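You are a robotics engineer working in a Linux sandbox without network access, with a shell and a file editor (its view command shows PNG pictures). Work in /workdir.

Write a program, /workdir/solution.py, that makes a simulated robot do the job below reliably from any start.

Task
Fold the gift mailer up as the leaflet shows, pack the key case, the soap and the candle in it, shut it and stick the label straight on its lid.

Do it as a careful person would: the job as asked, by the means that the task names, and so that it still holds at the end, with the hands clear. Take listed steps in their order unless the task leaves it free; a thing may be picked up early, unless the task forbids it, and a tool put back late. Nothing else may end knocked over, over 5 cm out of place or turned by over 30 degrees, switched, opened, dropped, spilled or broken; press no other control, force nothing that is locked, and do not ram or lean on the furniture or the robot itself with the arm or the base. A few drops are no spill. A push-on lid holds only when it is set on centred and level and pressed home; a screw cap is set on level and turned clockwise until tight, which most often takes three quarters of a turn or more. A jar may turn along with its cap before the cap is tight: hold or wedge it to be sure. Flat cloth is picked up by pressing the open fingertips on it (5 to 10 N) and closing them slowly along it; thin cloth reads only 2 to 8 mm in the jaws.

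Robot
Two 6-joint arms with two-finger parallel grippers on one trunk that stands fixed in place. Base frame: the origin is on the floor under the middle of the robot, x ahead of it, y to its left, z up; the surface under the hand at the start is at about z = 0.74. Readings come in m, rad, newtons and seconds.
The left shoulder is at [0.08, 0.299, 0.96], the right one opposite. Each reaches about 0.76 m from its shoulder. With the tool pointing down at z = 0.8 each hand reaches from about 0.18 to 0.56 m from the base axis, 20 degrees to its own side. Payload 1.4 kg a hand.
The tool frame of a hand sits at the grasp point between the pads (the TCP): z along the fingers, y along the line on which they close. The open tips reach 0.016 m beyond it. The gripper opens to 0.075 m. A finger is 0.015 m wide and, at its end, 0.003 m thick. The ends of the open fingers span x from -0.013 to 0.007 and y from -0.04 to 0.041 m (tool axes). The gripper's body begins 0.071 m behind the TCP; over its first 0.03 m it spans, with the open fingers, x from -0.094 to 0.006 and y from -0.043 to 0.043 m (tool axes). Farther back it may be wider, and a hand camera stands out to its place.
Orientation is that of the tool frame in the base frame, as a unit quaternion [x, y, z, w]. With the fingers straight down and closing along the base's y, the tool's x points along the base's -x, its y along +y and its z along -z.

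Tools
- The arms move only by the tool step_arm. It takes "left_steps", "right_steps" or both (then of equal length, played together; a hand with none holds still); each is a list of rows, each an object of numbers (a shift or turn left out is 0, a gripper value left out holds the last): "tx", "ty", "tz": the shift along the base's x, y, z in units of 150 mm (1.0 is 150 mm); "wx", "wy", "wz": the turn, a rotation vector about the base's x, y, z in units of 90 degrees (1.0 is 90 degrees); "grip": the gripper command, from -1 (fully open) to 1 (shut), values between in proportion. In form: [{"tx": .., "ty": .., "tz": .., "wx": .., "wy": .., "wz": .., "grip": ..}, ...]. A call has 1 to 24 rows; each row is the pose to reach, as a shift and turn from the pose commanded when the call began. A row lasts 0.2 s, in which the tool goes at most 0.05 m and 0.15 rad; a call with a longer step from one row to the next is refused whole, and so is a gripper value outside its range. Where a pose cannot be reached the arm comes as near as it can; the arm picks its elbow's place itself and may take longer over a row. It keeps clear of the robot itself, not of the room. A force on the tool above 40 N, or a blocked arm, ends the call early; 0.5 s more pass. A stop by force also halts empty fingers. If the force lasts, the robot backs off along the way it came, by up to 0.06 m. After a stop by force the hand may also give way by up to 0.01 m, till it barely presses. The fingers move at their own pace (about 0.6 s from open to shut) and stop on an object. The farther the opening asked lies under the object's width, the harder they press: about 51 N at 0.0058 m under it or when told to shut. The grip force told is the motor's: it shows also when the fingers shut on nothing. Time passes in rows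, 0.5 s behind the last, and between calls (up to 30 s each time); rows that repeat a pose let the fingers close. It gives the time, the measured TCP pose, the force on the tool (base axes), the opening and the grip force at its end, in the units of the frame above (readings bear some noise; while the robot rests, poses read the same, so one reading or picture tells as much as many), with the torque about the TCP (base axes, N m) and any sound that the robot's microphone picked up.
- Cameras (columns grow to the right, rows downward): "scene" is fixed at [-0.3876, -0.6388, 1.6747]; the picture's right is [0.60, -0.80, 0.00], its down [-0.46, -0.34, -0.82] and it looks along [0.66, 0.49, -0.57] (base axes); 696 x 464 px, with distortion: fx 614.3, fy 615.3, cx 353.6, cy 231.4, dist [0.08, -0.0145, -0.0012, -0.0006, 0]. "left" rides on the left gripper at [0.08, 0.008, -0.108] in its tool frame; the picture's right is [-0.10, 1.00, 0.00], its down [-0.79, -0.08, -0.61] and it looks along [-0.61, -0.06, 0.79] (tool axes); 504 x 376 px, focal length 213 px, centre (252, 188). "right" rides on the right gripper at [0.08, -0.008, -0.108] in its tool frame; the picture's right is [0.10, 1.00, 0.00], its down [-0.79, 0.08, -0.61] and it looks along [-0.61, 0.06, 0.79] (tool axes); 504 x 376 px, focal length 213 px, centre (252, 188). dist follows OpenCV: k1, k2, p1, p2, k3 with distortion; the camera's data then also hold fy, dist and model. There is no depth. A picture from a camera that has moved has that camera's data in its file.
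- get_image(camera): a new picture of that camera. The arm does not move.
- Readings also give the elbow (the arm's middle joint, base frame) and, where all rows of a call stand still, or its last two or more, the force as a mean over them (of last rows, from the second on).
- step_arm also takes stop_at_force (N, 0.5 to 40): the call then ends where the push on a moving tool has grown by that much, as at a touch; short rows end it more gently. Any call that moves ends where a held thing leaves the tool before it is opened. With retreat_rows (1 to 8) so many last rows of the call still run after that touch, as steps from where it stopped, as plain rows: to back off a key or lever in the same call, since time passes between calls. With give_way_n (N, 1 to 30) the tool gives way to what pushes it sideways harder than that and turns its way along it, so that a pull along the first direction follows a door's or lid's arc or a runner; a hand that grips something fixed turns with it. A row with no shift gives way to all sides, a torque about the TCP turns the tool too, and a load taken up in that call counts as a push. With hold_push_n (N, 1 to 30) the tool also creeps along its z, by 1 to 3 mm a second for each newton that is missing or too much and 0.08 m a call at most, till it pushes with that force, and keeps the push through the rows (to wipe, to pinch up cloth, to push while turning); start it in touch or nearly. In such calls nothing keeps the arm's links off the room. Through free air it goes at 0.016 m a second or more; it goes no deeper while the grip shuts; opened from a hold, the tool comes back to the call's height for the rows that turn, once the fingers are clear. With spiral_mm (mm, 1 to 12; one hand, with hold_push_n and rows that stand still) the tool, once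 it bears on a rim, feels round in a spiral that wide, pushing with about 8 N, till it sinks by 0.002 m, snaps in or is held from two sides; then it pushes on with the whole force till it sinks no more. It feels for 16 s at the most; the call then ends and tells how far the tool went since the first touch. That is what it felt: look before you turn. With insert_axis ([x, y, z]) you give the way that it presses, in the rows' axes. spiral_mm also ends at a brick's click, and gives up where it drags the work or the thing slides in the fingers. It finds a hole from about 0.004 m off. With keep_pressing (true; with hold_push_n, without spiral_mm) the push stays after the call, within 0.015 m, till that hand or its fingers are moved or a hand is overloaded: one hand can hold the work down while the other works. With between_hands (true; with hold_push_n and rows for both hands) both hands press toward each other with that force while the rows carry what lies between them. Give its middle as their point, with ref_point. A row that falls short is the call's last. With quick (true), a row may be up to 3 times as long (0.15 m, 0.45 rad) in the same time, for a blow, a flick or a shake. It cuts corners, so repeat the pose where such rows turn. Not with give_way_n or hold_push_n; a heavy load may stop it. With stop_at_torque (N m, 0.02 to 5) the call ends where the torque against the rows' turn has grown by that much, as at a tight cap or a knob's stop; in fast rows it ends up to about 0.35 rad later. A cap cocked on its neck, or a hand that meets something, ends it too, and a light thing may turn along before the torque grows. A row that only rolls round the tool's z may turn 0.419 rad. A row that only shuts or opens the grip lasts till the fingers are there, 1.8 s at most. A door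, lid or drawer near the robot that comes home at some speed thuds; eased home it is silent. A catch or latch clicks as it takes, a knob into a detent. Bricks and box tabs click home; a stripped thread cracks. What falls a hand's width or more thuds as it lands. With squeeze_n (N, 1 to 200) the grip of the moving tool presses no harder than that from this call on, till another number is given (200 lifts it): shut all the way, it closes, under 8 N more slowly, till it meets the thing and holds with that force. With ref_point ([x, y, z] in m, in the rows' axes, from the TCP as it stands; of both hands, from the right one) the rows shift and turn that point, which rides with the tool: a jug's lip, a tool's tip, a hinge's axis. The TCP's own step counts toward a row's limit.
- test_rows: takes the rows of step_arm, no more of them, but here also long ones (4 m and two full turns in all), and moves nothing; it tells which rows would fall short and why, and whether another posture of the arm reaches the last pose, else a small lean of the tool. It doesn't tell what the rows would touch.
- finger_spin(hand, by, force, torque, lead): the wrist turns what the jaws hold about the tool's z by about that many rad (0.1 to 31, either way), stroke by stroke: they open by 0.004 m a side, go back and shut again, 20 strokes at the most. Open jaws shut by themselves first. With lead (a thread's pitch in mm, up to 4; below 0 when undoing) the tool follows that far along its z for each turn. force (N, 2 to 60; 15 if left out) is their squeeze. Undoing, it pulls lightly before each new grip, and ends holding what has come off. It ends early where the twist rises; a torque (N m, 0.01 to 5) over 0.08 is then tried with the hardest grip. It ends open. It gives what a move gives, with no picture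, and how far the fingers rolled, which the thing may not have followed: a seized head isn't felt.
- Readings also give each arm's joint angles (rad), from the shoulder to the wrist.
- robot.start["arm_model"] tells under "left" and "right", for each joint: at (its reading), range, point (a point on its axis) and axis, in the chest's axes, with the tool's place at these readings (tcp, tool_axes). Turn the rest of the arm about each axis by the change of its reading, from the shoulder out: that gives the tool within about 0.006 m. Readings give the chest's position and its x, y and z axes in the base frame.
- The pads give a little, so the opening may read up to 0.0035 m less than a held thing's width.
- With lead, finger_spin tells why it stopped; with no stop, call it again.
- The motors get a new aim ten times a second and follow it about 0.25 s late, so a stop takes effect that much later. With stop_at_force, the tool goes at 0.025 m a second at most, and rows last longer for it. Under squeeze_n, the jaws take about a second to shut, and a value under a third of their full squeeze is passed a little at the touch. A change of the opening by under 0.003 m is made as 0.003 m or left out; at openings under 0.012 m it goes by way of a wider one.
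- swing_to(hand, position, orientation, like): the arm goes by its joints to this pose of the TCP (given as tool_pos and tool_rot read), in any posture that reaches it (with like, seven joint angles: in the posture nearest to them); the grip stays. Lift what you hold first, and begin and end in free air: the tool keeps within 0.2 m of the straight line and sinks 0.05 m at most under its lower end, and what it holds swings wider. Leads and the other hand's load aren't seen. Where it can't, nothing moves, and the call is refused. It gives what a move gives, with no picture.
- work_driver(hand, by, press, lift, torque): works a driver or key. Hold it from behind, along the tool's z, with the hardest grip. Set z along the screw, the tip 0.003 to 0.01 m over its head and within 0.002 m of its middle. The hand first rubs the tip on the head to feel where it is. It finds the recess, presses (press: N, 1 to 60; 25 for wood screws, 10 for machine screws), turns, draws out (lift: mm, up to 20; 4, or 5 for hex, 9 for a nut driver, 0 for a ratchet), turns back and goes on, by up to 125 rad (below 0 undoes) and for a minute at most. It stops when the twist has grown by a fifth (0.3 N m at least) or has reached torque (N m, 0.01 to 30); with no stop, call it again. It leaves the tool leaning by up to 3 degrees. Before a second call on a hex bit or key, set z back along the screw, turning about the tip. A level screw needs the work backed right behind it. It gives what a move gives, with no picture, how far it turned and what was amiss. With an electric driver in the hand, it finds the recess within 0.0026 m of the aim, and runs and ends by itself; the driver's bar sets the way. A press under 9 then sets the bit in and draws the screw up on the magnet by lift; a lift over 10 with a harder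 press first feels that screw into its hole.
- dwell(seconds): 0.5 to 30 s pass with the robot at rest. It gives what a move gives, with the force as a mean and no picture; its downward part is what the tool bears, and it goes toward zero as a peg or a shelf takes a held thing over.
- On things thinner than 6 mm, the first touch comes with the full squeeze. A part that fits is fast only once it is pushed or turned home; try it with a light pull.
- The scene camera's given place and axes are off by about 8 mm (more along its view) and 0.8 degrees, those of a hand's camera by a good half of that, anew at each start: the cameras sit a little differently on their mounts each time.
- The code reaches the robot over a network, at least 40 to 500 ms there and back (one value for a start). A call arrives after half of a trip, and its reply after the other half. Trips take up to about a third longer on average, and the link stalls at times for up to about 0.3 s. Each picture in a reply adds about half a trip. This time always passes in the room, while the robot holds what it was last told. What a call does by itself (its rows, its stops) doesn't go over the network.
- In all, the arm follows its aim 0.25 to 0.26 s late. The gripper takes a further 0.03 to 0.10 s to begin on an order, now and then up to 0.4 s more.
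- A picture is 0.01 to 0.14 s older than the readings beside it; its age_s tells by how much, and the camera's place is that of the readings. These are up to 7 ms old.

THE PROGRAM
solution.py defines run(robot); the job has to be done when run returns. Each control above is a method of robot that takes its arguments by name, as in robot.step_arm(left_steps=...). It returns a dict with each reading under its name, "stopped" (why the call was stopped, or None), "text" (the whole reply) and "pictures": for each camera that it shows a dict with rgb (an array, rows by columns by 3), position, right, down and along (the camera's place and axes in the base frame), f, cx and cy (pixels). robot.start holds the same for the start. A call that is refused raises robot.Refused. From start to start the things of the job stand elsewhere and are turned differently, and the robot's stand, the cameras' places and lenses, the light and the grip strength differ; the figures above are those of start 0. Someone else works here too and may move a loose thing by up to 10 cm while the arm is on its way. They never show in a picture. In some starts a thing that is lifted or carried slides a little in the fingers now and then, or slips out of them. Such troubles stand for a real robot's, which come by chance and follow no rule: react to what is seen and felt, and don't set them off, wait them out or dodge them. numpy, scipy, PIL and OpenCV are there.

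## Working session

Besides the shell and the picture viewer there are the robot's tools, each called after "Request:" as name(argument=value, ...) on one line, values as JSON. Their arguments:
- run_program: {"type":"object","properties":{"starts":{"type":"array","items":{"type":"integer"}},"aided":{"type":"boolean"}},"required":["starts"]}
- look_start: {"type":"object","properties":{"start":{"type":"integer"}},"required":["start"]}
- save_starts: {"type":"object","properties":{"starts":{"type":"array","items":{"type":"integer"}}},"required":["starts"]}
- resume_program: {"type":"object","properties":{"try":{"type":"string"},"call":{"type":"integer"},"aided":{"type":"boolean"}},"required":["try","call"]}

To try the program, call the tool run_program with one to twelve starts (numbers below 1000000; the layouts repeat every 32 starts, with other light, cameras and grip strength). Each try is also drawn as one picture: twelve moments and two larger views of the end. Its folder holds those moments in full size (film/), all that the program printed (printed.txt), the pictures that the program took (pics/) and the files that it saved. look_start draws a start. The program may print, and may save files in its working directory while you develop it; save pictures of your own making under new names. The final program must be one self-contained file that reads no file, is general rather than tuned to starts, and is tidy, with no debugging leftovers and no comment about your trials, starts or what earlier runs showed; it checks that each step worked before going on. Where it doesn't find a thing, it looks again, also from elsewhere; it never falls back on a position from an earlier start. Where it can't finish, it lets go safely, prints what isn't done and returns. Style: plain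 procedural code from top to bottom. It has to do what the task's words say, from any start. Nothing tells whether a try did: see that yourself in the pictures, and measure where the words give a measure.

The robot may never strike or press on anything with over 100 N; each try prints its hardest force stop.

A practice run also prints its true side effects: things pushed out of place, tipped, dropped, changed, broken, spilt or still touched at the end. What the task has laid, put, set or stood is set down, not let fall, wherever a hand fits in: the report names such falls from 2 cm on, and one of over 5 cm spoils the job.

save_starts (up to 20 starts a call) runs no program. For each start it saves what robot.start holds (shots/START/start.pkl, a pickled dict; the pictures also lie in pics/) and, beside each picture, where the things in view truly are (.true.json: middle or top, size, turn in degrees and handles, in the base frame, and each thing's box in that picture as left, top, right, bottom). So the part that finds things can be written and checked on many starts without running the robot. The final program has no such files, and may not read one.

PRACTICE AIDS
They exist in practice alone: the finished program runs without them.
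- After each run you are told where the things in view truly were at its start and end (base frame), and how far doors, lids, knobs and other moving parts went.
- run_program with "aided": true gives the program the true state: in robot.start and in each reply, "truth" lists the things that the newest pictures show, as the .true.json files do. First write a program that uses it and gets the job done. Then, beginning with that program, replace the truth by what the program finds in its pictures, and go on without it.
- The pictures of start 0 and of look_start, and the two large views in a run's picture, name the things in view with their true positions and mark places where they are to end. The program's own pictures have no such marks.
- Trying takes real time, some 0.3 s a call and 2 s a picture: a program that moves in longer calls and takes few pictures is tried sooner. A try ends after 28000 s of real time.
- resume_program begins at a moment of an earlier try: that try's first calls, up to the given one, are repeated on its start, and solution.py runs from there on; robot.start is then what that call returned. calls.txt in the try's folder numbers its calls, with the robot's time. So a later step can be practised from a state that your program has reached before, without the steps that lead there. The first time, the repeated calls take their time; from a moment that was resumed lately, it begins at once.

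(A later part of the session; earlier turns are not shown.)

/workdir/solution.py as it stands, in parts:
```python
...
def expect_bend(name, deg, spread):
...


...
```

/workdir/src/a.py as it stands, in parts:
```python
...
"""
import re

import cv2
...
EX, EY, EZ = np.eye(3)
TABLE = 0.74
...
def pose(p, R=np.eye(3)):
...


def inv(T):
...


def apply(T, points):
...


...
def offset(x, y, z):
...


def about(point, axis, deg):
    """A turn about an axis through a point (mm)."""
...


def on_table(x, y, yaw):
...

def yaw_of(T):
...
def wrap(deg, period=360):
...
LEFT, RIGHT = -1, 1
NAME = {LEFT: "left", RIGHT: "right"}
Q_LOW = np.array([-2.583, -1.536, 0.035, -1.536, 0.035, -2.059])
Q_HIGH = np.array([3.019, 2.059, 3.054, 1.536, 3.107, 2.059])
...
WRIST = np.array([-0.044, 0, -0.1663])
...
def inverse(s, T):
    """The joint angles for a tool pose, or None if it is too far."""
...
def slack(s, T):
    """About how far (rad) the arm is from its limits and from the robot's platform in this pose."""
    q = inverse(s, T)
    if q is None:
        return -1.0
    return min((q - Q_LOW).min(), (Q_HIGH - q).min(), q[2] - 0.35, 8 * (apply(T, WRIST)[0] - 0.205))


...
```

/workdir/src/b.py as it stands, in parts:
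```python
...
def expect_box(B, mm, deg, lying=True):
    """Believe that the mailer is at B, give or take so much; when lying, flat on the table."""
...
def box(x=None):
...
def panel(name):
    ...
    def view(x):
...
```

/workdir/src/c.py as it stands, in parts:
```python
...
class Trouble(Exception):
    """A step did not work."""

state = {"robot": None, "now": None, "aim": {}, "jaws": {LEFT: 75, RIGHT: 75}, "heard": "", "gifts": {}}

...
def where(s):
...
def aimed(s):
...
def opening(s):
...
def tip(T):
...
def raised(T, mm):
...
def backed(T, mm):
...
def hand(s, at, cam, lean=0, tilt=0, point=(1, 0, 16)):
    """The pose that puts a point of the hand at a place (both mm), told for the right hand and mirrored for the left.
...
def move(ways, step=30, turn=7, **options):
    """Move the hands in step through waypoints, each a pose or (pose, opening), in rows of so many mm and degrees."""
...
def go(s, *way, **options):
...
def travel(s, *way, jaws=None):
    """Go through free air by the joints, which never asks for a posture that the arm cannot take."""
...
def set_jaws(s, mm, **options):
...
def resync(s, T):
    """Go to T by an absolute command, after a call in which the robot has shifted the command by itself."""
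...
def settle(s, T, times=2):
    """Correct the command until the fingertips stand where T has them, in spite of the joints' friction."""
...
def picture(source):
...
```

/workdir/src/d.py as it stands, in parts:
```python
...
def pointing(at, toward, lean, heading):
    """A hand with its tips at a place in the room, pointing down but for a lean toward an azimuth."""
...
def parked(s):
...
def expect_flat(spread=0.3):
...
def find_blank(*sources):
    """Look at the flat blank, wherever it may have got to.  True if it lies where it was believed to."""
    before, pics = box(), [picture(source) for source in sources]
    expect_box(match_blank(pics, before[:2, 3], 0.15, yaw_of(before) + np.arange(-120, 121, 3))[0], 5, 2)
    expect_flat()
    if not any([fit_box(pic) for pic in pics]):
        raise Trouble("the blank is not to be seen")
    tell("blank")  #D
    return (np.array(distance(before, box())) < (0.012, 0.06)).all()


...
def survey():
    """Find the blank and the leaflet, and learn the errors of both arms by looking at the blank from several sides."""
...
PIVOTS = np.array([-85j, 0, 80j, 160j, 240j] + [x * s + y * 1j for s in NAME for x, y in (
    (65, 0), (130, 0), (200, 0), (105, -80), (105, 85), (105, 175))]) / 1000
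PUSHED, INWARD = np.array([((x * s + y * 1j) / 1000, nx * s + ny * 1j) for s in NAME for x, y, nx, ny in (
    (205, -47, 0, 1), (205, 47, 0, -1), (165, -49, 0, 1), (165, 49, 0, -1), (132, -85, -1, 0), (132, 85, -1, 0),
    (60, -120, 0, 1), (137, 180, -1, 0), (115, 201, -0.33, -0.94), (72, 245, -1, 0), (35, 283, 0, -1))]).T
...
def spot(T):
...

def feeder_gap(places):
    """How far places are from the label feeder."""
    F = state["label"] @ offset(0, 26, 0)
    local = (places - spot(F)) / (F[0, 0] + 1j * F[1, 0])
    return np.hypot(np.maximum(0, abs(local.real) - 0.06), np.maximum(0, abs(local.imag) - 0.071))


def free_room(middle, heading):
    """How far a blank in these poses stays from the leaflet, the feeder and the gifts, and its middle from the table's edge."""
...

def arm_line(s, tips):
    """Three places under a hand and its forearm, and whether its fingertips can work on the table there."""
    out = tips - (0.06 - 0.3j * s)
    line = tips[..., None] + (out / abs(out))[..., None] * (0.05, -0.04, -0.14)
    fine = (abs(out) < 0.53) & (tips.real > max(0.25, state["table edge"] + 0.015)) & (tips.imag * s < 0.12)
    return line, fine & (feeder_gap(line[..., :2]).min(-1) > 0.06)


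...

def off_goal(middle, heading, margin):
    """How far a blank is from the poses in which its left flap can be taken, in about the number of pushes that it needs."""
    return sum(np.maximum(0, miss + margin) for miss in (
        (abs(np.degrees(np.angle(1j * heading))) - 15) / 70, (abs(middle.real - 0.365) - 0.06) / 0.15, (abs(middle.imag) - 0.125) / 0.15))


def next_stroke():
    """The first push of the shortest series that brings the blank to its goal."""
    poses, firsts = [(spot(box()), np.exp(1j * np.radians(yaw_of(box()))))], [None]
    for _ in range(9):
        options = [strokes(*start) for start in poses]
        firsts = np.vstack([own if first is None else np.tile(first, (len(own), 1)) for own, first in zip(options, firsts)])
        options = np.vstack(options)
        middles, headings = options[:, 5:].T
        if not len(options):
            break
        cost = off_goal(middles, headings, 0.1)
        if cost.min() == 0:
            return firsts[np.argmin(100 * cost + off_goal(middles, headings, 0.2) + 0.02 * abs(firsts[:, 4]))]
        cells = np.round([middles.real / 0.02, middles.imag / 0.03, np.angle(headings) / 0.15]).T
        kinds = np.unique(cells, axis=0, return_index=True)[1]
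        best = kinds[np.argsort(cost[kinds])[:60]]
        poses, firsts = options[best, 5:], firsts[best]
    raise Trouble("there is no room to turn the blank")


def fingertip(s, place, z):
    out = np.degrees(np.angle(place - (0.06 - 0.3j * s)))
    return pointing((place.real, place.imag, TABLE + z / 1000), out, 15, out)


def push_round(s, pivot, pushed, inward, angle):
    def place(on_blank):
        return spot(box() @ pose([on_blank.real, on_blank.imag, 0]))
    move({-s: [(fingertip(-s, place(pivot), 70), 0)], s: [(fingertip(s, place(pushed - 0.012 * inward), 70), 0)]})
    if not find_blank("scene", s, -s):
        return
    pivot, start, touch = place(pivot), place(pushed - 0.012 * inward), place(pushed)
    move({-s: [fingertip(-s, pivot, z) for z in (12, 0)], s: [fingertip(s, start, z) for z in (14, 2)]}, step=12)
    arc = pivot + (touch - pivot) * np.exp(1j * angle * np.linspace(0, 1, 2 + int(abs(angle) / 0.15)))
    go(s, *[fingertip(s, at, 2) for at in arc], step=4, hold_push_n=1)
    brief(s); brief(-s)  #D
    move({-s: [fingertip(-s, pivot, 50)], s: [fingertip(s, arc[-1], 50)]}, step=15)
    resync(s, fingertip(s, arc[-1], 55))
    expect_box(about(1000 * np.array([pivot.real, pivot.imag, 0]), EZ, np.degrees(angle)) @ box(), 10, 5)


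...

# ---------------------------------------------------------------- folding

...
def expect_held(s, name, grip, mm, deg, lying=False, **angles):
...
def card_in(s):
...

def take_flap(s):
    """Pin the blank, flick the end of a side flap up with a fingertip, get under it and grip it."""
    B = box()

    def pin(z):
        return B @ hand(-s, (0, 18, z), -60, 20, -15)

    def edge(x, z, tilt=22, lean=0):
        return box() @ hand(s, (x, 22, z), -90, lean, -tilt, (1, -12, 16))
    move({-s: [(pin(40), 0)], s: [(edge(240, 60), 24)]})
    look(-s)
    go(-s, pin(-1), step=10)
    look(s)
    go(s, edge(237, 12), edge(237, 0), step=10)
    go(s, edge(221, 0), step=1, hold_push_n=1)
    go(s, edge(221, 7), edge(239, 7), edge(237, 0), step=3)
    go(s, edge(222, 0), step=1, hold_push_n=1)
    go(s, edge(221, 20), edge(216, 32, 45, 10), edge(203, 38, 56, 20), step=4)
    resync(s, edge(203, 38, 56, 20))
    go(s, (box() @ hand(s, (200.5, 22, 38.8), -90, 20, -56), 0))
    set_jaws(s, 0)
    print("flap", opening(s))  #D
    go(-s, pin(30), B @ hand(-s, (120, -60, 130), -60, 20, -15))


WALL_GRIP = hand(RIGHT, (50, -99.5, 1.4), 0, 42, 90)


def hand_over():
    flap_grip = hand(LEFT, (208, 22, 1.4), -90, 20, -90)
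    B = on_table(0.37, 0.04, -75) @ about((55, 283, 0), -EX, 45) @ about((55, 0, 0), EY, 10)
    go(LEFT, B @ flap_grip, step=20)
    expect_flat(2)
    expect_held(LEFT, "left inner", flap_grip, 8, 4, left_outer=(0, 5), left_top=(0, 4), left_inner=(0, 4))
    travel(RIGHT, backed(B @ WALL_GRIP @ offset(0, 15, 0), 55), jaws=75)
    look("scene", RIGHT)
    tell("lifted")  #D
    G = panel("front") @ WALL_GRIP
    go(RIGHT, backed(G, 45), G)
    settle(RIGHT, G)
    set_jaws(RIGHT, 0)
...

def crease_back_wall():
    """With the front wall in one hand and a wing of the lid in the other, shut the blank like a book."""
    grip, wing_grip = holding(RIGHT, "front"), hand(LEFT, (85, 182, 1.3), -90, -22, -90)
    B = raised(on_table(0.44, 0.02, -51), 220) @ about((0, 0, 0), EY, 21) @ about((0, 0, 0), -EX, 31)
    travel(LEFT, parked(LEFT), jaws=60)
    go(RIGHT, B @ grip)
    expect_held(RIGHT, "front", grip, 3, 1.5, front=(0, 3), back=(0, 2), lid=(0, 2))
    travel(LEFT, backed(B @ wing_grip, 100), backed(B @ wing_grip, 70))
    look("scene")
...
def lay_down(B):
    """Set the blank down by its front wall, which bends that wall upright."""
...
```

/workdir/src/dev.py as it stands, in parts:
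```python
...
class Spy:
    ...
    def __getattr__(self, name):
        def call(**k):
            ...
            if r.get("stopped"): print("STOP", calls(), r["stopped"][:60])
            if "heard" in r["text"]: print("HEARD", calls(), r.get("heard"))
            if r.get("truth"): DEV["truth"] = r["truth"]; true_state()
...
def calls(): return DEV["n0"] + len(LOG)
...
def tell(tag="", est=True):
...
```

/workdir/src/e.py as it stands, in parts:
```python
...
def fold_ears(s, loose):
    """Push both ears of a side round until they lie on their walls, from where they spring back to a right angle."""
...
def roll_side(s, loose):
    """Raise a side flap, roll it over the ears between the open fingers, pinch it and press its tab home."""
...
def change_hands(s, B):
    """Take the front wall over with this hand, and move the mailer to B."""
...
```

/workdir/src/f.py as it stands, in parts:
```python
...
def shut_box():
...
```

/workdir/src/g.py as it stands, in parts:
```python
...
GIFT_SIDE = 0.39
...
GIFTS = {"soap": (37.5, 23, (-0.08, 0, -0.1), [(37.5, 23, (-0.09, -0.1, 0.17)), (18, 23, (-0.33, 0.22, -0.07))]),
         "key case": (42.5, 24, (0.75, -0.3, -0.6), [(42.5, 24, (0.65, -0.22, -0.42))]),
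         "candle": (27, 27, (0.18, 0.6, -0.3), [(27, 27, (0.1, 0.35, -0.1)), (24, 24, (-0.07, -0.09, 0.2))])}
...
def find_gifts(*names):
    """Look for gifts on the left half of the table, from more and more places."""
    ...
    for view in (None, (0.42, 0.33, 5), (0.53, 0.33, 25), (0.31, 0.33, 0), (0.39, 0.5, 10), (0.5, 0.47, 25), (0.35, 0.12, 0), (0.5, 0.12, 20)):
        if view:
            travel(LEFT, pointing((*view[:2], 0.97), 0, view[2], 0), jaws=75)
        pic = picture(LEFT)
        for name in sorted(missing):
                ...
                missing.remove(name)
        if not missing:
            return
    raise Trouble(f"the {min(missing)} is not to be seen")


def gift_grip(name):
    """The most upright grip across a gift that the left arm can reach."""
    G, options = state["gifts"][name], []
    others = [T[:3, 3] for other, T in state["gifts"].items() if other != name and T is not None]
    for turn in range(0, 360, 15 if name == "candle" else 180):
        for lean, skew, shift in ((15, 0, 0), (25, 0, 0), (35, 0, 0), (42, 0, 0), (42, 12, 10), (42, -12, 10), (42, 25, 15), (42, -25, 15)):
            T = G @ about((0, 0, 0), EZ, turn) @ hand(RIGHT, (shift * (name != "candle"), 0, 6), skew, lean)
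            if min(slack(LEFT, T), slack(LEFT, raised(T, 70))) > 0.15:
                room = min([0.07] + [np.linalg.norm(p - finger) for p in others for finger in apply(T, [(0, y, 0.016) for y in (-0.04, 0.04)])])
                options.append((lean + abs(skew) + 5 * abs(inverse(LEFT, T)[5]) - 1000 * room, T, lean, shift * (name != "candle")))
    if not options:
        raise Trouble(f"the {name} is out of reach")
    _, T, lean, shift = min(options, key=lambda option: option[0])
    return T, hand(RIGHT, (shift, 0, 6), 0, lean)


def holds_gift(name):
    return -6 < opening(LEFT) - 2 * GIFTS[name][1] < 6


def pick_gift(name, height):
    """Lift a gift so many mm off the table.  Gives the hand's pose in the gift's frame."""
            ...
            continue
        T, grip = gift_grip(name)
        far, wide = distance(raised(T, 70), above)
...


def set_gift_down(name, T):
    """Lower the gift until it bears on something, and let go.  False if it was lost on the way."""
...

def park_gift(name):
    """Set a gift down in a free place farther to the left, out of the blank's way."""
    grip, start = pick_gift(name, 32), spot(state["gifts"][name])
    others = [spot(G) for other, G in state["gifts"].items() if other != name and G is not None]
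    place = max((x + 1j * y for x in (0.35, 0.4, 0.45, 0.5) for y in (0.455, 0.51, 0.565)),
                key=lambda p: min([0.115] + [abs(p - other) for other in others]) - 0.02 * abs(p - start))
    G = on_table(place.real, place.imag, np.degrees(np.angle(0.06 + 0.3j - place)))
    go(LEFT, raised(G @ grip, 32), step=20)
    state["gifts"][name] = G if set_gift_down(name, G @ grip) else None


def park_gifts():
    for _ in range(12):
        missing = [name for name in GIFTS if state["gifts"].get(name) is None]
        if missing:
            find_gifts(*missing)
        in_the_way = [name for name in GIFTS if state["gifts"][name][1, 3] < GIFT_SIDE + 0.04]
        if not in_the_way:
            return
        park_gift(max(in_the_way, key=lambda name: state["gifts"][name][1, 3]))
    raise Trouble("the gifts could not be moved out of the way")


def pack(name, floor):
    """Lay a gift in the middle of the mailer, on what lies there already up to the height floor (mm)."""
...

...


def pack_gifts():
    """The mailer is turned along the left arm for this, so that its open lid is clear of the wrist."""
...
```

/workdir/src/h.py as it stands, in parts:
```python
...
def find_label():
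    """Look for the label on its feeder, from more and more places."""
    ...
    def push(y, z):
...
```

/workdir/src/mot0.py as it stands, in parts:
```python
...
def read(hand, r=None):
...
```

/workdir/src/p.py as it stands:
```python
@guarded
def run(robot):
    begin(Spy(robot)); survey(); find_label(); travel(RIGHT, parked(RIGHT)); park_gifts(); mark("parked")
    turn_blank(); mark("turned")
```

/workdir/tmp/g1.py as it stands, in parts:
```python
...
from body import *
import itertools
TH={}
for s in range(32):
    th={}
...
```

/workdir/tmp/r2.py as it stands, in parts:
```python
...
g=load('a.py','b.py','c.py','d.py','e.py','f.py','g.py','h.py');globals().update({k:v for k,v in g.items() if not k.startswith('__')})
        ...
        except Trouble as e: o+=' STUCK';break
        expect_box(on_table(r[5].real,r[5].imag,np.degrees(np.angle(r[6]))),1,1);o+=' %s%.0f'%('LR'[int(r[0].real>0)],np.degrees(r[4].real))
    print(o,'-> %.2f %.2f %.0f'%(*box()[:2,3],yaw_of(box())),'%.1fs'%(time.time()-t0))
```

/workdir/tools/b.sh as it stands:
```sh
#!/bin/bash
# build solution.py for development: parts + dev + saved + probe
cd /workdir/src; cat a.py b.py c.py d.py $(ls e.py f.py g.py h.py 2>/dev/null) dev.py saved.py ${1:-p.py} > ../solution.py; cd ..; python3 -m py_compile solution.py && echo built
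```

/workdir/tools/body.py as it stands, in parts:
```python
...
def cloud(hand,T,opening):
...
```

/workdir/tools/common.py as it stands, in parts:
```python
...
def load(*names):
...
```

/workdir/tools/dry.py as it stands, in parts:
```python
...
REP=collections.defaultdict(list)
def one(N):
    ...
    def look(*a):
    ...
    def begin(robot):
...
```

```bash
cd /workdir && python3 - <<'E'
s=open('src/d.py').read()
a=s.index('def arm_line(s, tips):');b=s.index('def off_goal(')
s=s[:a]+'''def footprint(s, tips, stance):
    """Places under a hand's camera, body and forearm, and whether its fingertips can work on the table there."""
    out = tips - (0.06 - 0.3j * s)
    places = tips[..., None] + (out / abs(out))[..., None] * (-0.03 - 0.08 * stance, 0.06 * stance - 0.02, -0.14)
    fine = (abs(out) < 0.53) & (tips.real > max(0.25, state["table edge"] + 0.015)) & (tips.imag * s < 0.12)
    return places, fine & (places[..., :2].real.min(-1) > 0.21) & (feeder_gap(places[..., :2]).min(-1) > 0.05)


def strokes(middle, heading):
    """Each push that is possible now, as hand, stance, pivot, place on the rim, normal, angle, and the pose that it gives."""
    found, least = [], min(0.018, free_room(np.array(middle), np.array(heading)) - 0.001)
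    for way in (1, -1):
        angles = way * np.radians(np.arange(0, 101, 5))
        turn, pivots = np.exp(1j * angles), (middle + heading * PIVOTS)[:, None]
        middles = pivots + turn * (middle - pivots)
        lever = PUSHED - PIVOTS[:, None]
        p, c = np.nonzero(((1j * way * lever / INWARD).real > 0.75 * abs(lever)) & ~np.isin(PUSHED, state["slipped"][-3:]))
        free = free_room(middles, heading * turn)[p] > least
        tips = pivots[p] + turn * heading * (lever[p, c] - 0.01 * INWARD[c])[:, None]
        for s, stance in itertools.product(NAME, (1, 1j, -1j)):
            (pin, pin_fine), (pusher, fine) = footprint(-s, pivots[p], 1), footprint(s, tips, stance)
            fine &= abs(pusher[..., None] - pin[..., None, :]).min((-1, -2)) > 0.135
            # The sloping side of a fingertip would ride up on the card.
            fine &= abs(np.angle(turn * heading * INWARD[c][:, None] / (stance * (tips - (0.06 - 0.3j * s))))) > 1.3
            i, k = np.nonzero(np.logical_and.accumulate(free & fine & pin_fine, 1)[:, 2:])
            found.append([s + 0 * i, stance + 0 * i, PIVOTS[p[i]], PUSHED[c[i]], INWARD[c[i]], angles[k + 2],
                          middles[p[i], k + 2], heading * turn[k + 2]])
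    return np.hstack(found).T


'''+s[b:]
s=s.replace('options[:, 5:].T','options[:, 6:].T').replace('abs(firsts[:, 4])','abs(firsts[:, 5])').replace('options[best, 5:]','options[best, 6:]')
a=s.index('def fingertip(');b=s.index('# ---------------------------------------------------------------- folding')
s=s[:a]+'''def fingertip(s, place, z, stance=1):
    """A hand's pose over a place.  The stance is the turn of its camera away from the side of its shoulder."""
    out = np.angle(place - (0.06 - 0.3j * s), True)
    return pointing((place.real, place.imag, TABLE + z / 1000), out, 15, out + np.angle(stance, True))


def push_round(s, stance, pivot, pushed, inward, angle):
    """Make one push.  False if the blank did not follow it."""
    def place(on_blank):
        return spot(box() @ pose([on_blank.real, on_blank.imag, 0]))
    for k, at, turn in ((s, pushed - 0.012 * inward, stance), (-s, pivot, 1)):
        travel(k, fingertip(k, place(at), 130, turn), fingertip(k, place(at), 60, turn), jaws=0)
    if not find_blank("scene", s, -s):
        return True
    pivot, start, touch = place(pivot), place(pushed - 0.012 * inward), place(pushed)
    move({-s: [fingertip(-s, pivot, z) for z in (12, 0)], s: [fingertip(s, start, z, stance) for z in (12, 0)]}, step=12)
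    arc = pivot + (touch - pivot) * np.exp(1j * angle * np.linspace(0, 1, 2 + int(abs(angle) / 0.15)))
    go(s, *[fingertip(s, at, 0, stance) for at in arc], step=4, hold_push_n=1)
    print("%.0f" % (1000 * (tip(where(s))[2] - TABLE)), end=" ")  #D
    move({-s: [fingertip(-s, pivot, z) for z in (0, 70)], s: [fingertip(s, arc[-1], z, stance) for z in (20, 70)]}, step=15)
    resync(s, fingertip(s, arc[-1], 75, stance))
    expect_box(about(1000 * np.array([pivot.real, pivot.imag, 0]), EZ, np.degrees(angle)) @ box(), 10, 5)
    expected = yaw_of(box())
    overlook()
    return abs(wrap(yaw_of(box()) - expected)) < 0.6 * abs(np.degrees(angle))


def overlook():
    move({s: [raised(aimed(s), max(0, 120 - 1000 * (tip(aimed(s))[2] - TABLE))), fingertip(s, 0.43 - 0.27j * s, 190)] for s in NAME})
    print("at %.3f %.3f %.0f" % (*box()[:2, 3], yaw_of(box())), end=" ")  #D
    find_blank("scene", LEFT, RIGHT)
    print("is %.3f %.3f %.0f" % (*box()[:2, 3], yaw_of(box())))  #D


def turn_blank():
    """Bring the blank to lie in front of the robot, with its lid away from it."""
    overlook()
    for _ in range(20):
        if off_goal(spot(box()), np.exp(1j * np.radians(yaw_of(box()))), 0) == 0:
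            return
        s, stance, pivot, pushed, inward, angle, *_ = next_stroke()
        print("LR"[int(s.real > 0)], stance, np.round(1000 * pivot), np.round(1000 * pushed), round(np.degrees(angle.real)), end=" ")  #D
        if not push_round(int(s.real), stance, pivot, pushed, inward, angle.real):
            state["slipped"].append(pushed)
    raise Trouble("the blank could not be turned")


'''+s[b:]
s=s.replace('''    if not find_blank("scene", s, -s):
        return True
''','''    if not find_blank("scene", s, -s):
        overlook()
        return True
''')
s=s.replace('    tell("blank")  #D\n','')
open('src/d.py','w').write(s)
s=open('src/a.py').read()
s=s.replace('import re\n','import itertools\nimport re\n')
s=s.replace('''    return min((q - Q_LOW).min(), (Q_HIGH - q).min(), q[2] - 0.35, 8 * (apply(T, WRIST)[0] - 0.205))''','''    wrist, eye = apply(T, [WRIST, (0.08, 0, -0.108)])
    return min((q - Q_LOW).min(), (Q_HIGH - q).min(), q[2] - 0.35, 8 * (wrist[0] - 0.205), 8 * max(eye[0] - 0.19, eye[2] - 0.93))''')
open('src/a.py','w').write(s)
s=open('src/c.py').read()
s=s.replace('"gifts": {}}','"gifts": {}, "slipped": []}')
open('src/c.py','w').write(s)
s=open('src/dev.py').read()
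s=s.replace('''            if "heard" in r["text"]''','''            if "out of reach" in r["text"]: print("SHORT", calls(), r["text"].split("out of reach")[1][35:110].split("\\n")[0])
            if "heard" in r["text"]''')
open('src/dev.py','w').write(s)
s=open('tmp/r2.py').read()
s=s.replace("r[5].real,r[5].imag,np.degrees(np.angle(r[6]))","r[6].real,r[6].imag,np.degrees(np.angle(r[7]))").replace("np.degrees(r[4].real)","np.degrees(r[5].real)")
open('tmp/r2.py','w').write(s)
E
tools/b.sh && python3 tmp/r2.py | awk 'NF>10' ;  python3 tools/dry.py
```

```text
built
 1 0.48 0.04  119: L-25 R-35 R-25 L-35 L-40 L-50 -> 0.37 -0.03 -91 11.0s
 2 0.47 -0.01 -172: R20 L55 -> 0.36 -0.06 -97 0.7s
 6 0.35 0.10 -125: L10 L25 -> 0.34 0.07 -90 0.6s
 8 0.48 0.20   95: L-20 R-55 L-25 L-20 R-35 L-30 -> 0.36 0.08 -90 10.2s
12 0.52 0.06   56: R-35 L-45 R-25 R-40 -> 0.34 0.00 -89 4.7s
15 0.36 0.11 -122: L10 L20 -> 0.33 0.09 -92 0.4s
16 0.46 -0.10   30: L-55 R-60 -> 0.37 0.09 -85 0.7s
17 0.47 0.06 -139: R-15 L60 -> 0.36 -0.04 -94 0.7s
18 0.46 -0.09  -44: L-15 R-30 -> 0.38 -0.09 -89 0.4s
24 0.47 -0.06  -67: L30 R-20 R-35 -> 0.39 0.06 -92 1.3s
25 0.39 0.06 -148: L15 L20 L25 -> 0.34 0.08 -88 0.6s
26 0.46 -0.05  -14: L-10 R-65 -> 0.38 0.09 -89 0.6s
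28 0.44 0.14 -144: R20 L35 -> 0.35 0.06 -89 0.5s
29 0.50 -0.00   41: R-15 L-35 R-40 L-40 -> 0.37 0.07 -89 4.8s
30 0.32 0.02 -120: R10 L20 -> 0.34 0.01 -90 0.8s
885 -1 slack -0.04 wrist x=0.200 [16, 8] 2 | travel(k, fingertip(k, place(at), 130, turn), fingertip(k, place(at), 
885 1 slack 0.04 straight0.39  [24] 1 | travel(k, fingertip(k, place(at), 130, turn), fingertip(k, place(at), 
886 card feeder 10.92  [14, 19, 29] 3 | if not find_blank("scene", s, -s):
886 card leaflet -3.13  [8] 1 | if not find_blank("scene", s, -s):
890 -1 slack -0.04 wrist x=0.200 [16, 8] 2 | move({-s: [fingertip(-s, pivot, z) for z in (12, 0)], s: [fingertip(s,
890 1 feeder 13.94  [8, 29] 2 | move({-s: [fingertip(-s, pivot, z) for z in (12, 0)], s: [fingertip(s,
892 -1 slack -0.01 wrist x=0.203 [16, 8] 2 | go(s, *[fingertip(s, at, 0, stance) for at in arc], step=4, hold_push_
892 1 feeder 0.00  [8, 16] 2 | go(s, *[fingertip(s, at, 0, stance) for at in arc], step=4, hold_push_
905 card feeder 10.35  [7, 14, 5, 19, 22, 29] 6 | find_blank("scene", LEFT, RIGHT)
905 card leaflet -3.13  [8, 22] 2 | find_blank("scene", LEFT, RIGHT)
1387 EXC 0.00 Trouble('the soap is out of reach') [1, 21] 2 | raise Trouble(f"the {name} is out of reach")
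dry done
```

```bash
cd /workdir && python3 - <<'E'
s=open('src/d.py').read()
s=s.replace('''    """Places under a hand's camera, body and forearm, and whether its fingertips can work on the table there."""''','''    """Places under a hand's camera, body, wrist and forearm, and whether its fingertips can work on the table there."""''')
s=s.replace('(-0.03 - 0.08 * stance, 0.06 * stance - 0.02, -0.14)','(-0.03 - 0.08 * stance, 0.075 * stance - 0.015, 0.045 * stance - 0.06, -0.14)')
s=s.replace('(places[..., :2].real.min(-1) > 0.21) & (feeder_gap(places[..., :2]).min(-1) > 0.05)','(places[..., :3].real.min(-1) > 0.21) & (feeder_gap(places[..., :2]).min(-1) > 0.055)')
s=s.replace('.min((-1, -2)) > 0.135','.min((-1, -2)) > 0.125')
open('src/d.py','w').write(s)
s=open('src/g.py').read()
a=s.index('def gift_grip(name):');b=s.index('def holds_gift(')
s=s[:a]+'''def gift_grip(name):
    """The best grip across a gift that the left arm can reach, in the room and in the gift's frame, and its lean."""
    G, options = state["gifts"][name], []
    others = [T[:3, 3] for other, T in state["gifts"].items() if other != name and T is not None]
    for turn in range(0, 360, 15 if name == "candle" else 180):
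        for lean, skew, shift in ((15, 0, 0), (25, 0, 0), (35, 0, 0), (42, 0, 0), (0, 0, 0), (-15, 0, 0),
                                  (42, 12, 10), (42, -12, 10), (42, 25, 15), (42, -25, 15), (0, 20, 0), (0, -20, 0)):
            at = (0 if name == "candle" else shift, 0, 6)
            T = G @ about((0, 0, 0), EZ, turn) @ hand(RIGHT, at, skew, lean)
            if min(slack(LEFT, T), slack(LEFT, raised(T, 70))) > 0.12:
                fingers = apply(T, [(0, -0.04, 0.016), (0, 0.04, 0.016)])
                room = min([0.07] + [np.linalg.norm(p - finger) for p in others for finger in fingers])
                cost = max(lean, 45 - lean * 2) + abs(skew) + 5 * abs(inverse(LEFT, T)[5]) - 1000 * room
                options.append((cost, T, hand(RIGHT, at, 0, lean), lean))
    if not options:
        raise Trouble(f"the {name} is out of reach")
    return min(options, key=lambda option: option[0])[1:]


'''+s[b:]
s=s.replace('T, grip = gift_grip(name)','T, grip, _ = gift_grip(name)')
a=s.index('def park_gift(name):');b=s.index('def pack(name, floor):')
s=s[:a]+'''def park_gift(name):
    """Set a gift down in a free place farther to the left, where it lies along the arm."""
    grip, start = pick_gift(name, 32), spot(state["gifts"][name])
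    others = [spot(G) for other, G in state["gifts"].items() if other != name and G is not None]
    places = [on_table(x, y, np.angle(0.06 - x + 1j * (0.3 - y), True)) for x in (0.35, 0.4, 0.45, 0.5) for y in (0.455, 0.51, 0.565)]
    G = max((G for G in places if min(slack(LEFT, G @ grip), slack(LEFT, raised(G @ grip, 100))) > 0.1),
            key=lambda G: min([0.115] + [abs(spot(G) - other) for other in others]) - 0.02 * abs(spot(G) - start))
    go(LEFT, raised(G @ grip, 32), step=20)
    state["gifts"][name] = G if set_gift_down(name, G @ grip) else None


def park_gifts(*names):
    """Move these gifts if they lie in the mailer's way, or so that the grip on them would not fit into it."""
    for _ in range(12):
        find_gifts(*[name for name in names if state["gifts"].get(name) is None])
        awkward = [name for name in names if state["gifts"][name][1, 3] < GIFT_SIDE + 0.04 or gift_grip(name)[2] < 15]
        if not awkward:
            return
        park_gift(max(awkward, key=lambda name: state["gifts"][name][1, 3]))
    raise Trouble("the gifts could not be moved out of the way")


'''+s[b:]
s=s.replace('''        if view:
            travel(LEFT, pointing((*view[:2], 0.97), 0, view[2], 0), jaws=75)
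        pic = picture(LEFT)''','''        if not missing:
            return
        if view:
            travel(LEFT, pointing((*view[:2], 0.97), 0, view[2], 0), jaws=75)
        pic = picture(LEFT)''').replace('''        if not missing:
            return
    raise Trouble(f"the {min(missing)} is not to be seen")''','''    if missing:
        raise Trouble(f"the {min(missing)} is not to be seen")''')
open('src/g.py','w').write(s)
E
sed -i 's/park_gifts()/park_gifts(*GIFTS)/' src/p.py; tools/b.sh && python3 tmp/r2.py | awk 'NF>11 || /STUCK/' ;  python3 tools/dry.py | grep -v card
```

```text
built
 1 0.48 0.04  119: L-15 L20 L25 L15 L40 R35 L30 -> 0.34 0.02 -91 19.2s
 8 0.48 0.20   95: L-20 R-10 R-30 L-25 L-35 R-20 L-45 -> 0.37 0.06 -90 16.0s
12 0.52 0.06   56: R-20 R-25 L-35 R-25 R-40 -> 0.35 0.06 -89 8.4s
16 0.46 -0.10   30: R-10 L-35 R-30 R-45 -> 0.39 0.09 -90 4.1s
24 0.47 -0.06  -67: L30 R-20 R-35 -> 0.39 0.06 -92 1.4s
25 0.39 0.06 -148: L15 L20 L25 -> 0.34 0.08 -88 0.6s
29 0.50 -0.00   41: R-15 R-10 L-25 R-50 R-30 -> 0.34 0.05 -89 7.5s
885 1 slack 0.04 straight0.39  [24, 1] 2 | travel(k, fingertip(k, place(at), 130, turn), fingertip(k, place(at), 
890 1 feeder 16.18  [1, 16] 2 | move({-s: [fingertip(-s, pivot, z) for z in (12, 0)], s: [fingertip(s,
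892 1 feeder 18.12  [12, 1] 2 | go(s, *[fingertip(s, at, 0, stance) for at in arc], step=4, hold_push_
dry done
```

```bash
cd /workdir && python3 - <<'E'
s=open('src/d.py').read()
a=s.index('def take_flap(s):');b=s.index('def crease_back_wall():')
s=s[:a]+'''def take_flap(s):
    """Pin the blank, flick the end of a side flap up with a fingertip, get under it and grip it.  True if that worked."""
    def pin(z):
        return box() @ hand(-s, (0, 18, z), -60, 20, -15)

    def edge(x, z, tilt=22, lean=0):
        return box() @ hand(s, (x, 22, z), -90, lean, -tilt, (1, -12, 16))
    move({-s: [(pin(40), 0)], s: [(edge(240, 60), 24)]})
    if not find_blank("scene", -s, s):
        return False
    go(-s, pin(-1), step=10)
    look(s)
    go(s, edge(237, 12), edge(237, 0), step=10)
    go(s, edge(221, 0), step=1, hold_push_n=1)
    go(s, edge(221, 7), edge(239, 7), edge(237, 0), step=3)
    go(s, edge(222, 0), step=1, hold_push_n=1)
    go(s, edge(221, 20), edge(216, 32, 45, 10), edge(203, 38, 56, 20), step=4)
    resync(s, edge(203, 38, 56, 20))
    go(s, (box() @ hand(s, (200.5, 22, 38.8), -90, 20, -56), 0))
    set_jaws(s, 0)
    print("flap", opening(s), end=" ")  #D
    go(-s, pin(30), pin(130))
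    return card_in(s)


WALL_GRIP = hand(RIGHT, (50, -99.5, 1.4), 0, 42, 90)


def hand_over():
    """Tip the blank up by its left flap, and take its front wall with the right hand.  True if that worked."""
    flap_grip, flat = hand(LEFT, (208, 22, 1.4), -90, 20, -90), on_table(min(0.37, state["leaflet"] - 0.31), 0.04, -75)
    B = flat @ about((55, 283, 0), -EX, 45) @ about((55, 0, 0), EY, 10)
    travel(RIGHT, parked(RIGHT))
    go(LEFT, flat @ inv(box()) @ aimed(LEFT), B @ flap_grip, step=20)
    if not card_in(LEFT):
        return False
    expect_flat(2)
    expect_held(LEFT, "left inner", flap_grip, 8, 4, left_outer=(0, 5), left_top=(0, 4), left_inner=(0, 4))
    travel(RIGHT, *[backed(B @ WALL_GRIP @ offset(0, 15, 0), mm) for mm in (90, 55)], jaws=75)
    for _ in range(3):
        look("scene", RIGHT)
        tell("lifted")  #D
        G = panel("front") @ WALL_GRIP
        go(RIGHT, backed(G, 45), G)
        settle(RIGHT, G)
        set_jaws(RIGHT, 0)
        print("wall", opening(RIGHT), end=" ")  #D
        if card_in(RIGHT):
            A = aimed(LEFT)
            set_jaws(LEFT, 30)
            go(LEFT, backed(A, 50))
            expect_flat(2)
            expect_held(RIGHT, "front", WALL_GRIP, 4, 3, left_outer=(0, 5), left_top=(0, 4), left_inner=(0, 4))
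            look("scene", LEFT)
            tell("handed")  #D
            return card_in(RIGHT)
        set_jaws(RIGHT, 75)
        go(RIGHT, backed(G, 55))
        expect_box(box(), 12, 5, False)
    raise Trouble("the front wall could not be gripped")


def take_blank():
    for _ in range(6):
        turn_blank()
        if take_flap(LEFT) and hand_over():
            return
        for s in NAME:
            set_jaws(s, 24)
            go(s, backed(aimed(s), 30))
        expect_box(box(), 20, 10)
    raise Trouble("the blank could not be picked up")


'''+s[b:]
s=s.replace('B = raised(on_table(0.44, 0.02, -51), 220)','B = raised(on_table(min(0.44, state["leaflet"] - 0.235), 0.02, -51), 220)')
s=s.replace('''def feeder_gap(places):''','''def feeder_edge():
    """How far to the left the label feeder reaches."""
    return apply(state["label"], [(-0.06, -0.033, 0), (-0.06, 0.097, 0), (0.06, -0.033, 0)])[:, 1].max()


def feeder_gap(places):''')
open('src/d.py','w').write(s)
E
cat > src/p.py <<'E'
@guarded
def run(robot):
    begin(Spy(robot)); survey(); find_label(); travel(RIGHT, parked(RIGHT)); park_gifts(*GIFTS)
    take_blank(); crease_back_wall()
    lay_down(on_table(0.385, max(-0.02, feeder_edge() + 0.245), -93)); fold_ears(LEFT, True); roll_side(LEFT, True)
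    change_hands(LEFT, on_table(0.375, max(0.04, feeder_edge() + 0.3), -87)); fold_ears(RIGHT, False); roll_side(RIGHT, False)
    pack_gifts(); shut_box()
E
cat > tools/stubs.py <<'E'
DEV["tf"]["tuck"]=120
def turn_blank():
    if off_goal(spot(box()), np.exp(1j * np.radians(yaw_of(box()))), 0): expect_box(on_table(0.36,0.04,-90),1,1)
E
tools/b.sh && time python3 tools/dry.py 0 4 5 6 15 21 22 23 25 7 | cut -c1-170
```

```text
built
957 card feeder 3.38  [23, 25, 6, 7, 5, 22] 6 | if not find_blank("scene", -s, s):
957 card leaflet 1.80  [15, 25, 22] 3 | if not find_blank("scene", -s, s):
960 card feeder 3.38  [23, 25, 6, 7, 5, 22] 6 | look(s)
960 card leaflet 1.80  [15, 25, 22] 3 | look(s)
982 -1 slack -0.20  [0, 15, 25, 21, 6] 5 | go(LEFT, flat @ inv(box()) @ aimed(LEFT), B @ flap_grip, step=20)
987 1 slack 0.02 wrist x=0.207 [0, 15, 25] 3 | travel(RIGHT, *[backed(B @ WALL_GRIP @ offset(0, 15, 0), mm) for mm in
1030 -1 slack 0.05 J4:0.05  [0, 15, 25] 3 | travel(LEFT, backed(B @ wing_grip, 100), backed(B @ wing_grip, 70))
1073 card feeder 13.36  [7, 25] 2 | look("scene", LEFT)
1093 1 feeder 8.46  [7] 1 | travel(s, away(s))
1094 card feeder 13.81  [7, 25] 2 | return look("scene", s, *others)
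1122 1 feeder 0.00  [25, 7, 15, 6] 4 | travel(s, push(e, 5, 85, 45 if e < 0 else 25), jaws=0)
1123 1 feeder 0.00  [25, 6, 7] 3 | go(s, push(e, -20, 72, 5), push(e, -32 - 8 * e, 52), *[push(e, deg) fo
1126 1 feeder 0.97  [7, 25] 2 | go(s, *[push(e, deg) for deg in (150, 120, 100)], shifted(push(e, 100)
1159 1 feeder 0.00  [7, 25, 15, 23, 21] 5 | move({s: [jaws(200, 45, 50, 22, 0, 5), jaws(184, 72, 50, 30, 0)], -s: 
1209 1 feeder 18.13  [25] 1 | go(s, backed(aimed(s), 45), raised(backed(aimed(s), 60), 130))
1247 1 feeder 0.00  [0, 4, 7, 15, 21, 23] 7 | travel(s, wing_jaws(s, L, 190, 82, 58)[0], jaws=58)
1248 1 feeder 0.00  [0, 4, 7, 15, 21, 23] 6 | go(s, wing_jaws(s, L, 120, 82, 58), wing_jaws(s, L, 120, 64, 58))
1249 1 feeder 0.00  [4, 7, 15, 23, 0, 21] 7 | go(s, *map(push, range(0, 61, 20)), step=8)
1251 1 feeder 0.00  [15, 23, 7, 4] 4 | go(s, *map(push, range(80, 131, 25)), step=8)
1253 1 feeder 4.21  [23, 15] 2 | go(s, wing_jaws(s, L, 48, 43, 10), step=4)
1254 1 feeder 4.94  [23, 15] 2 | go(s, wing_jaws(s, L, 48, 48, 0), squeeze_n=25)
1281 1 feeder 4.52  [23, 15] 2 | set_jaws(-s, 0, squeeze_n=200)
1283 EXC 0.00 Trouble('the left hand cannot reach [0.5 0.1 1. ]') [0, 4, 5, 6, 7, 15] 10 | travel(s, shifted(vee(lid0, 0, 20)[0], 150 * s, 35, 10), jaws=64)
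dry done
real	1m38.016s
user	3m10.356s
sys	0m0.174s
```

```bash
cd /workdir && cat > tools/rec.py <<'E'
"""Record the waypoints of each stage in the box frame (tmp/rec.pkl)."""
import sys; sys.path.insert(0,'/workdir/tools')
import dry,pickle,numpy as np
stub=open('/workdir/tools/stubs.py').read()
extra='''
import sys as _s
REC=_s.modules['dry'].__dict__.setdefault('REC',[])
_cf=command_for
def command_for(s,T):
    f=_s._getframe();names=[]
    while f:
        if f.f_code.co_filename=='solution.py': names.append((f.f_code.co_name,f.f_lineno))
        f=f.f_back
    names=[n for n in names if n[0] not in('play','move','go','travel','set_jaws','settle','feel_down','steer','<listcomp>','run','resync')]
    REC.append((names,s,inv(box())@T,state['jaws'][s]));return _cf(s,T)
'''
open('/workdir/tools/stubs.py','w').write(stub+extra)
try: dry.one(int(sys.argv[1]))
finally: open('/workdir/tools/stubs.py','w').write(stub)
pickle.dump(dry.REC,open('/workdir/tmp/rec.pkl','wb'));print(len(dry.REC),[ (k,v) for k,v in dry.REP.items() if k[1]=='EXC'])
E
cat >> tools/stubs.py <<'E'
_fw=fold_wing
def fold_wing(s):
    expect_bend("lid",0,1);expect_bend("back",88,1);expect_box(on_table(*box()[:2,3],yaw_of(box())),1,1);_fw(s)
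E
python3 tools/rec.py 9; cat > tmp/reg.py <<'E'
import sys; sys.path.insert(0,'/workdir/tools')
from body import *
R=pickle.load(open('tmp/rec.pkl','rb'));src=open('solution.py').read().split('\n')
stages={};cur=None
for names,s,T,o in R:
    top=[n[0] for n in names]
    if 'inspect' in top or 'parked' in src[names[0][1]-1] or 'away' in src[names[0][1]-1]: continue
    key=next((k for k in('fold_ears','roll_side','take_front','let_go','fold_wing','leave_wing','shut_lid') if k in top),None)
    if key is None: continue
    if cur is None or cur[0]!=key: cur=(key,len(stages));stages[cur]=[]
    stages[cur].append((s,T,o,names[0][1]))
pickle.dump(stages,open('tmp/stages.pkl','wb'))
for k,v in stages.items():
    P=np.vstack([np.vstack(list(cloud(s,on_table(.38,.04,-90)@T,0.03).values())) for s,T,o,_ in v[::2] if s==1] or [np.zeros((1,3))]);P=apply(inv(on_table(.38,.04,-90)),P)*1000
    o=''
    for h in(78,90):
        Q=P[P[:,2]<h];o+=f' | z<{h}: '+' '.join('%d:%.0f'%(y,Q[abs(Q[:,1]-y)<25,0].max()) for y in range(-150,201,50) if (abs(Q[:,1]-y)<25).any())
    print(k,len(v),{s for s,*_ in v},o)
E
python3 tmp/reg.py
```

```text
1232 []Traceback (most recent call last):
  File "/workdir/tmp/reg.py", line 7, in <module>
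    if 'inspect' in top or 'parked' in src[names[0][1]-1] or 'away' in src[names[0][1]-1]: continue
                                           ~~~~~^^^
IndexError: list index out of range
```

```bash
cd /workdir && sed -i "s/    if 'inspect' in top or/    if not names or 'inspect' in top or/" tmp/reg.py && python3 tmp/reg.py
```

```text
('fold_ears', 0) 114 {-1}  | z<78:  | z<90: 
('roll_side', 1) 124 {1, -1}  | z<78: -100:204 -50:221 0:97 | z<90: -100:218 -50:221 0:107
('take_front', 2) 5 {-1}  | z<78:  | z<90: 
('let_go', 3) 7 {1}  | z<78: -100:99 -50:226 0:99 | z<90: -100:110 -50:236 0:110
('fold_ears', 4) 92 {1}  | z<78: -150:213 -100:301 -50:314 0:292 50:278 100:277 150:274 200:258 | z<90: -150:230 -100:301 -50:320 0:302 50:278 100:277 150:281 200:258
('roll_side', 5) 115 {1, -1}  | z<78: -150:101 -100:101 -50:301 0:301 50:301 | z<90: -150:273 -100:274 -50:305 0:315 50:316 100:281
('let_go', 6) 7 {-1}  | z<78:  | z<90: 
('take_front', 7) 5 {-1}  | z<78:  | z<90: 
('fold_wing', 8) 24 {1}  | z<78: 0:191 50:226 100:297 150:299 | z<90: 0:231 50:312 100:315 150:317
('let_go', 9) 7 {-1}  | z<78:  | z<90: 
('fold_wing', 10) 24 {-1}  | z<78:  | z<90: 
('leave_wing', 11) 11 {-1}  | z<78:  | z<90: 
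('shut_lid', 12) 54 {1, -1}  | z<78: 50:154 100:154 | z<90: 0:166 50:172 100:172
('leave_wing', 13) 11 {1}  | z<78: 0:212 50:256 100:256 | z<90: 0:268 50:272 100:274
('shut_lid', 14) 44 {1, -1}  | z<78: 50:143 100:205 150:205 200:205 | z<90: 50:143 100:230 150:230 200:229
```

```bash
cd /workdir && cat > tmp/feas.py <<'E'
import sys; sys.path.insert(0,'/workdir/tools')
from body import *
S=pickle.load(open('tmp/stages.pkl','rb'));K=list(S)
groups={'left':[0,1,2,3],'right':[2,4,5],'wing':[7,8,9,10,11,12,13,14]}
g=sys.argv[1];W=[w for i in groups[g] for w in S[K[i]][::3]]
ys=np.arange(-0.04,0.221,0.02);print('      y',*['%4.0f'%(100*y) for y in ys])
for yaw in eval(sys.argv[2]):
    for x in eval(sys.argv[3]):
        o=''
        for y in ys:
            B=on_table(x,y,yaw);v=[(slack(s,B@T),s,l) for s,T,_,l in W];m=min(v)
            o+=' %3.0f%s'%(100*m[0],'LR'[m[1]>0]) if m[0]>-0.1 else '   .'+'lr'[m[1]>0]
        print('%4d %.2f'%(yaw,x),o)
E
(python3 tmp/feas.py left "(-105,-93,-80)" "(0.35,0.385,0.42)" > tmp/o1 &  python3 tmp/feas.py right "(-110,-98,-87,-75)" "(0.34,0.375,0.41)" > tmp/o2; wait); cat tmp/o1 tmp/o2;  python3 tmp/feas.py wing "(-105,-90,-75)" "(0.33,0.36,0.39)"
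```

```text
      y   -4   -2    0    2    4    6    8   10   12   14   16   18   20   22
-105 0.35    .r   .r   .r   .r   .r   .r   .r   .l   .l   .l   .l   .l   .l   .l
-105 0.39    .l   .l   .l   .l   .l   .l   .l   .l   .l   .l   .l   .l   .l   .l
-105 0.42    .l   .l   .l   .l   .l   .l   .l   .l   .l   .l   .l   .l   .l   .l
 -93 0.35   -1R  -1R  -1R  -1R  -1R  -1R  -1R  -1R  -1R  -1R  -1R  -1R  -7L   .l
 -93 0.39   27R  27R  27R  27R  27R  27R  23L  16L   7L  -3L   .l   .l   .l   .l
 -93 0.42   19L  16L  11L   0L   .l   .l   .l   .l   .l   .l   .l   .l   .l   .l
 -80 0.35   -8L  -8L  -8L  -8L  -8L  -8L  -8L  -8L  -8L  -8L  -8L  -8L  -8L  -8L
 -80 0.39   14L  20L  20L  20L  20L  20L  20L  20L  20L  20L  20L  20L  20L  11L
 -80 0.42   19L  25L  29L  34L  34L  34L  35L  36L  37L  34L  25L  16L   4L   .l
      y   -4   -2    0    2    4    6    8   10   12   14   16   18   20   22
-110 0.34    .r   .r   .r   .r   .r   .r   .r   .r   .r   .r   .r   .r   .r   .r
-110 0.38    .r   .r   .r   .r   .r   .r   .r   .r   .r   .r   .r   .r   .r   .r
-110 0.41   14R  10R   3R  -5R   .r   .r   .r   .r   .r   .r   .r   .r   .r   .r
 -98 0.34   -9R  -9R  -9R  -9R  -9R  -9R  -9R  -9R   .r   .r   .r   .r   .r   .r
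 -98 0.38   19R  19R  19R  19R  18R  12R   5R  -1R  -6R   .r   .r   .r   .r   .r
 -98 0.41   34R  34R  35R  30R  24R  17R  11R   5R   0R  -5R -10R   .r   .r   .r
 -87 0.34    9R   9R   9R   9R   9R   9R   9R   9R   9R   9R   8R   3R  -1R  -5R
 -87 0.38   37R  37R  37R  37R  37R  37R  36R  30R  25R  20R  15R  10R   6R   2R
 -87 0.41   21R  28R  34R  37R  39R  39R  38R  35R  30R  21R   5R   .r   .r   .r
 -75 0.34   12R  17R  22R  25R  25R  25R  25R  25R  16R  -8R   .r   .r   .r   .r
 -75 0.38    .r   .r   .r   .r   .r   .r   .r   .r   .r   .r   .r   .r   .r   .r
 -75 0.41    .r   .r   .r   .r   .r   .r   .r   .r   .r   .r   .r   .r   .r   .r
      y   -4   -2    0    2    4    6    8   10   12   14   16   18   20   22
-105 0.33    .l   .l   .l   .l   .r   .r   .r   .l   .l   .l   .l   .l   .l   .l
-105 0.36    .l   .l   .l   .l   .l   .l   .l   .l   .l   .l   .l   .l   .l   .l
-105 0.39    .l   .l   .l   .l   .l   .l   .l   .l   .l   .l   .l   .l   .l   .l
 -90 0.33   -9L  -0L   9L  -0R  -9R   .r   .r   .r   .r   .r   .r   .r   .r   .r
 -90 0.36    .l   .l   .l   3R  -5R   .r   .r   .r   .r   .r   .r   .r   .l   .l
 -90 0.39    .l   .l   .l   .l   .l   .l   .l   .l   .l   .l   .l   .l   .l   .l
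 -75 0.33    .l   .l   .l   .l   .l  -2L  10L  11R   5R   .r   .r   .r   .r   .r
 -75 0.36    .r   .r   .r   .r   .r   .r   .r   .r   .r   .r   .r   .r   .r   .r
 -75 0.39    .l   .r   .r   .r   .r   .r   .r   .r   .r   .r   .r   .r   .r   .r
```

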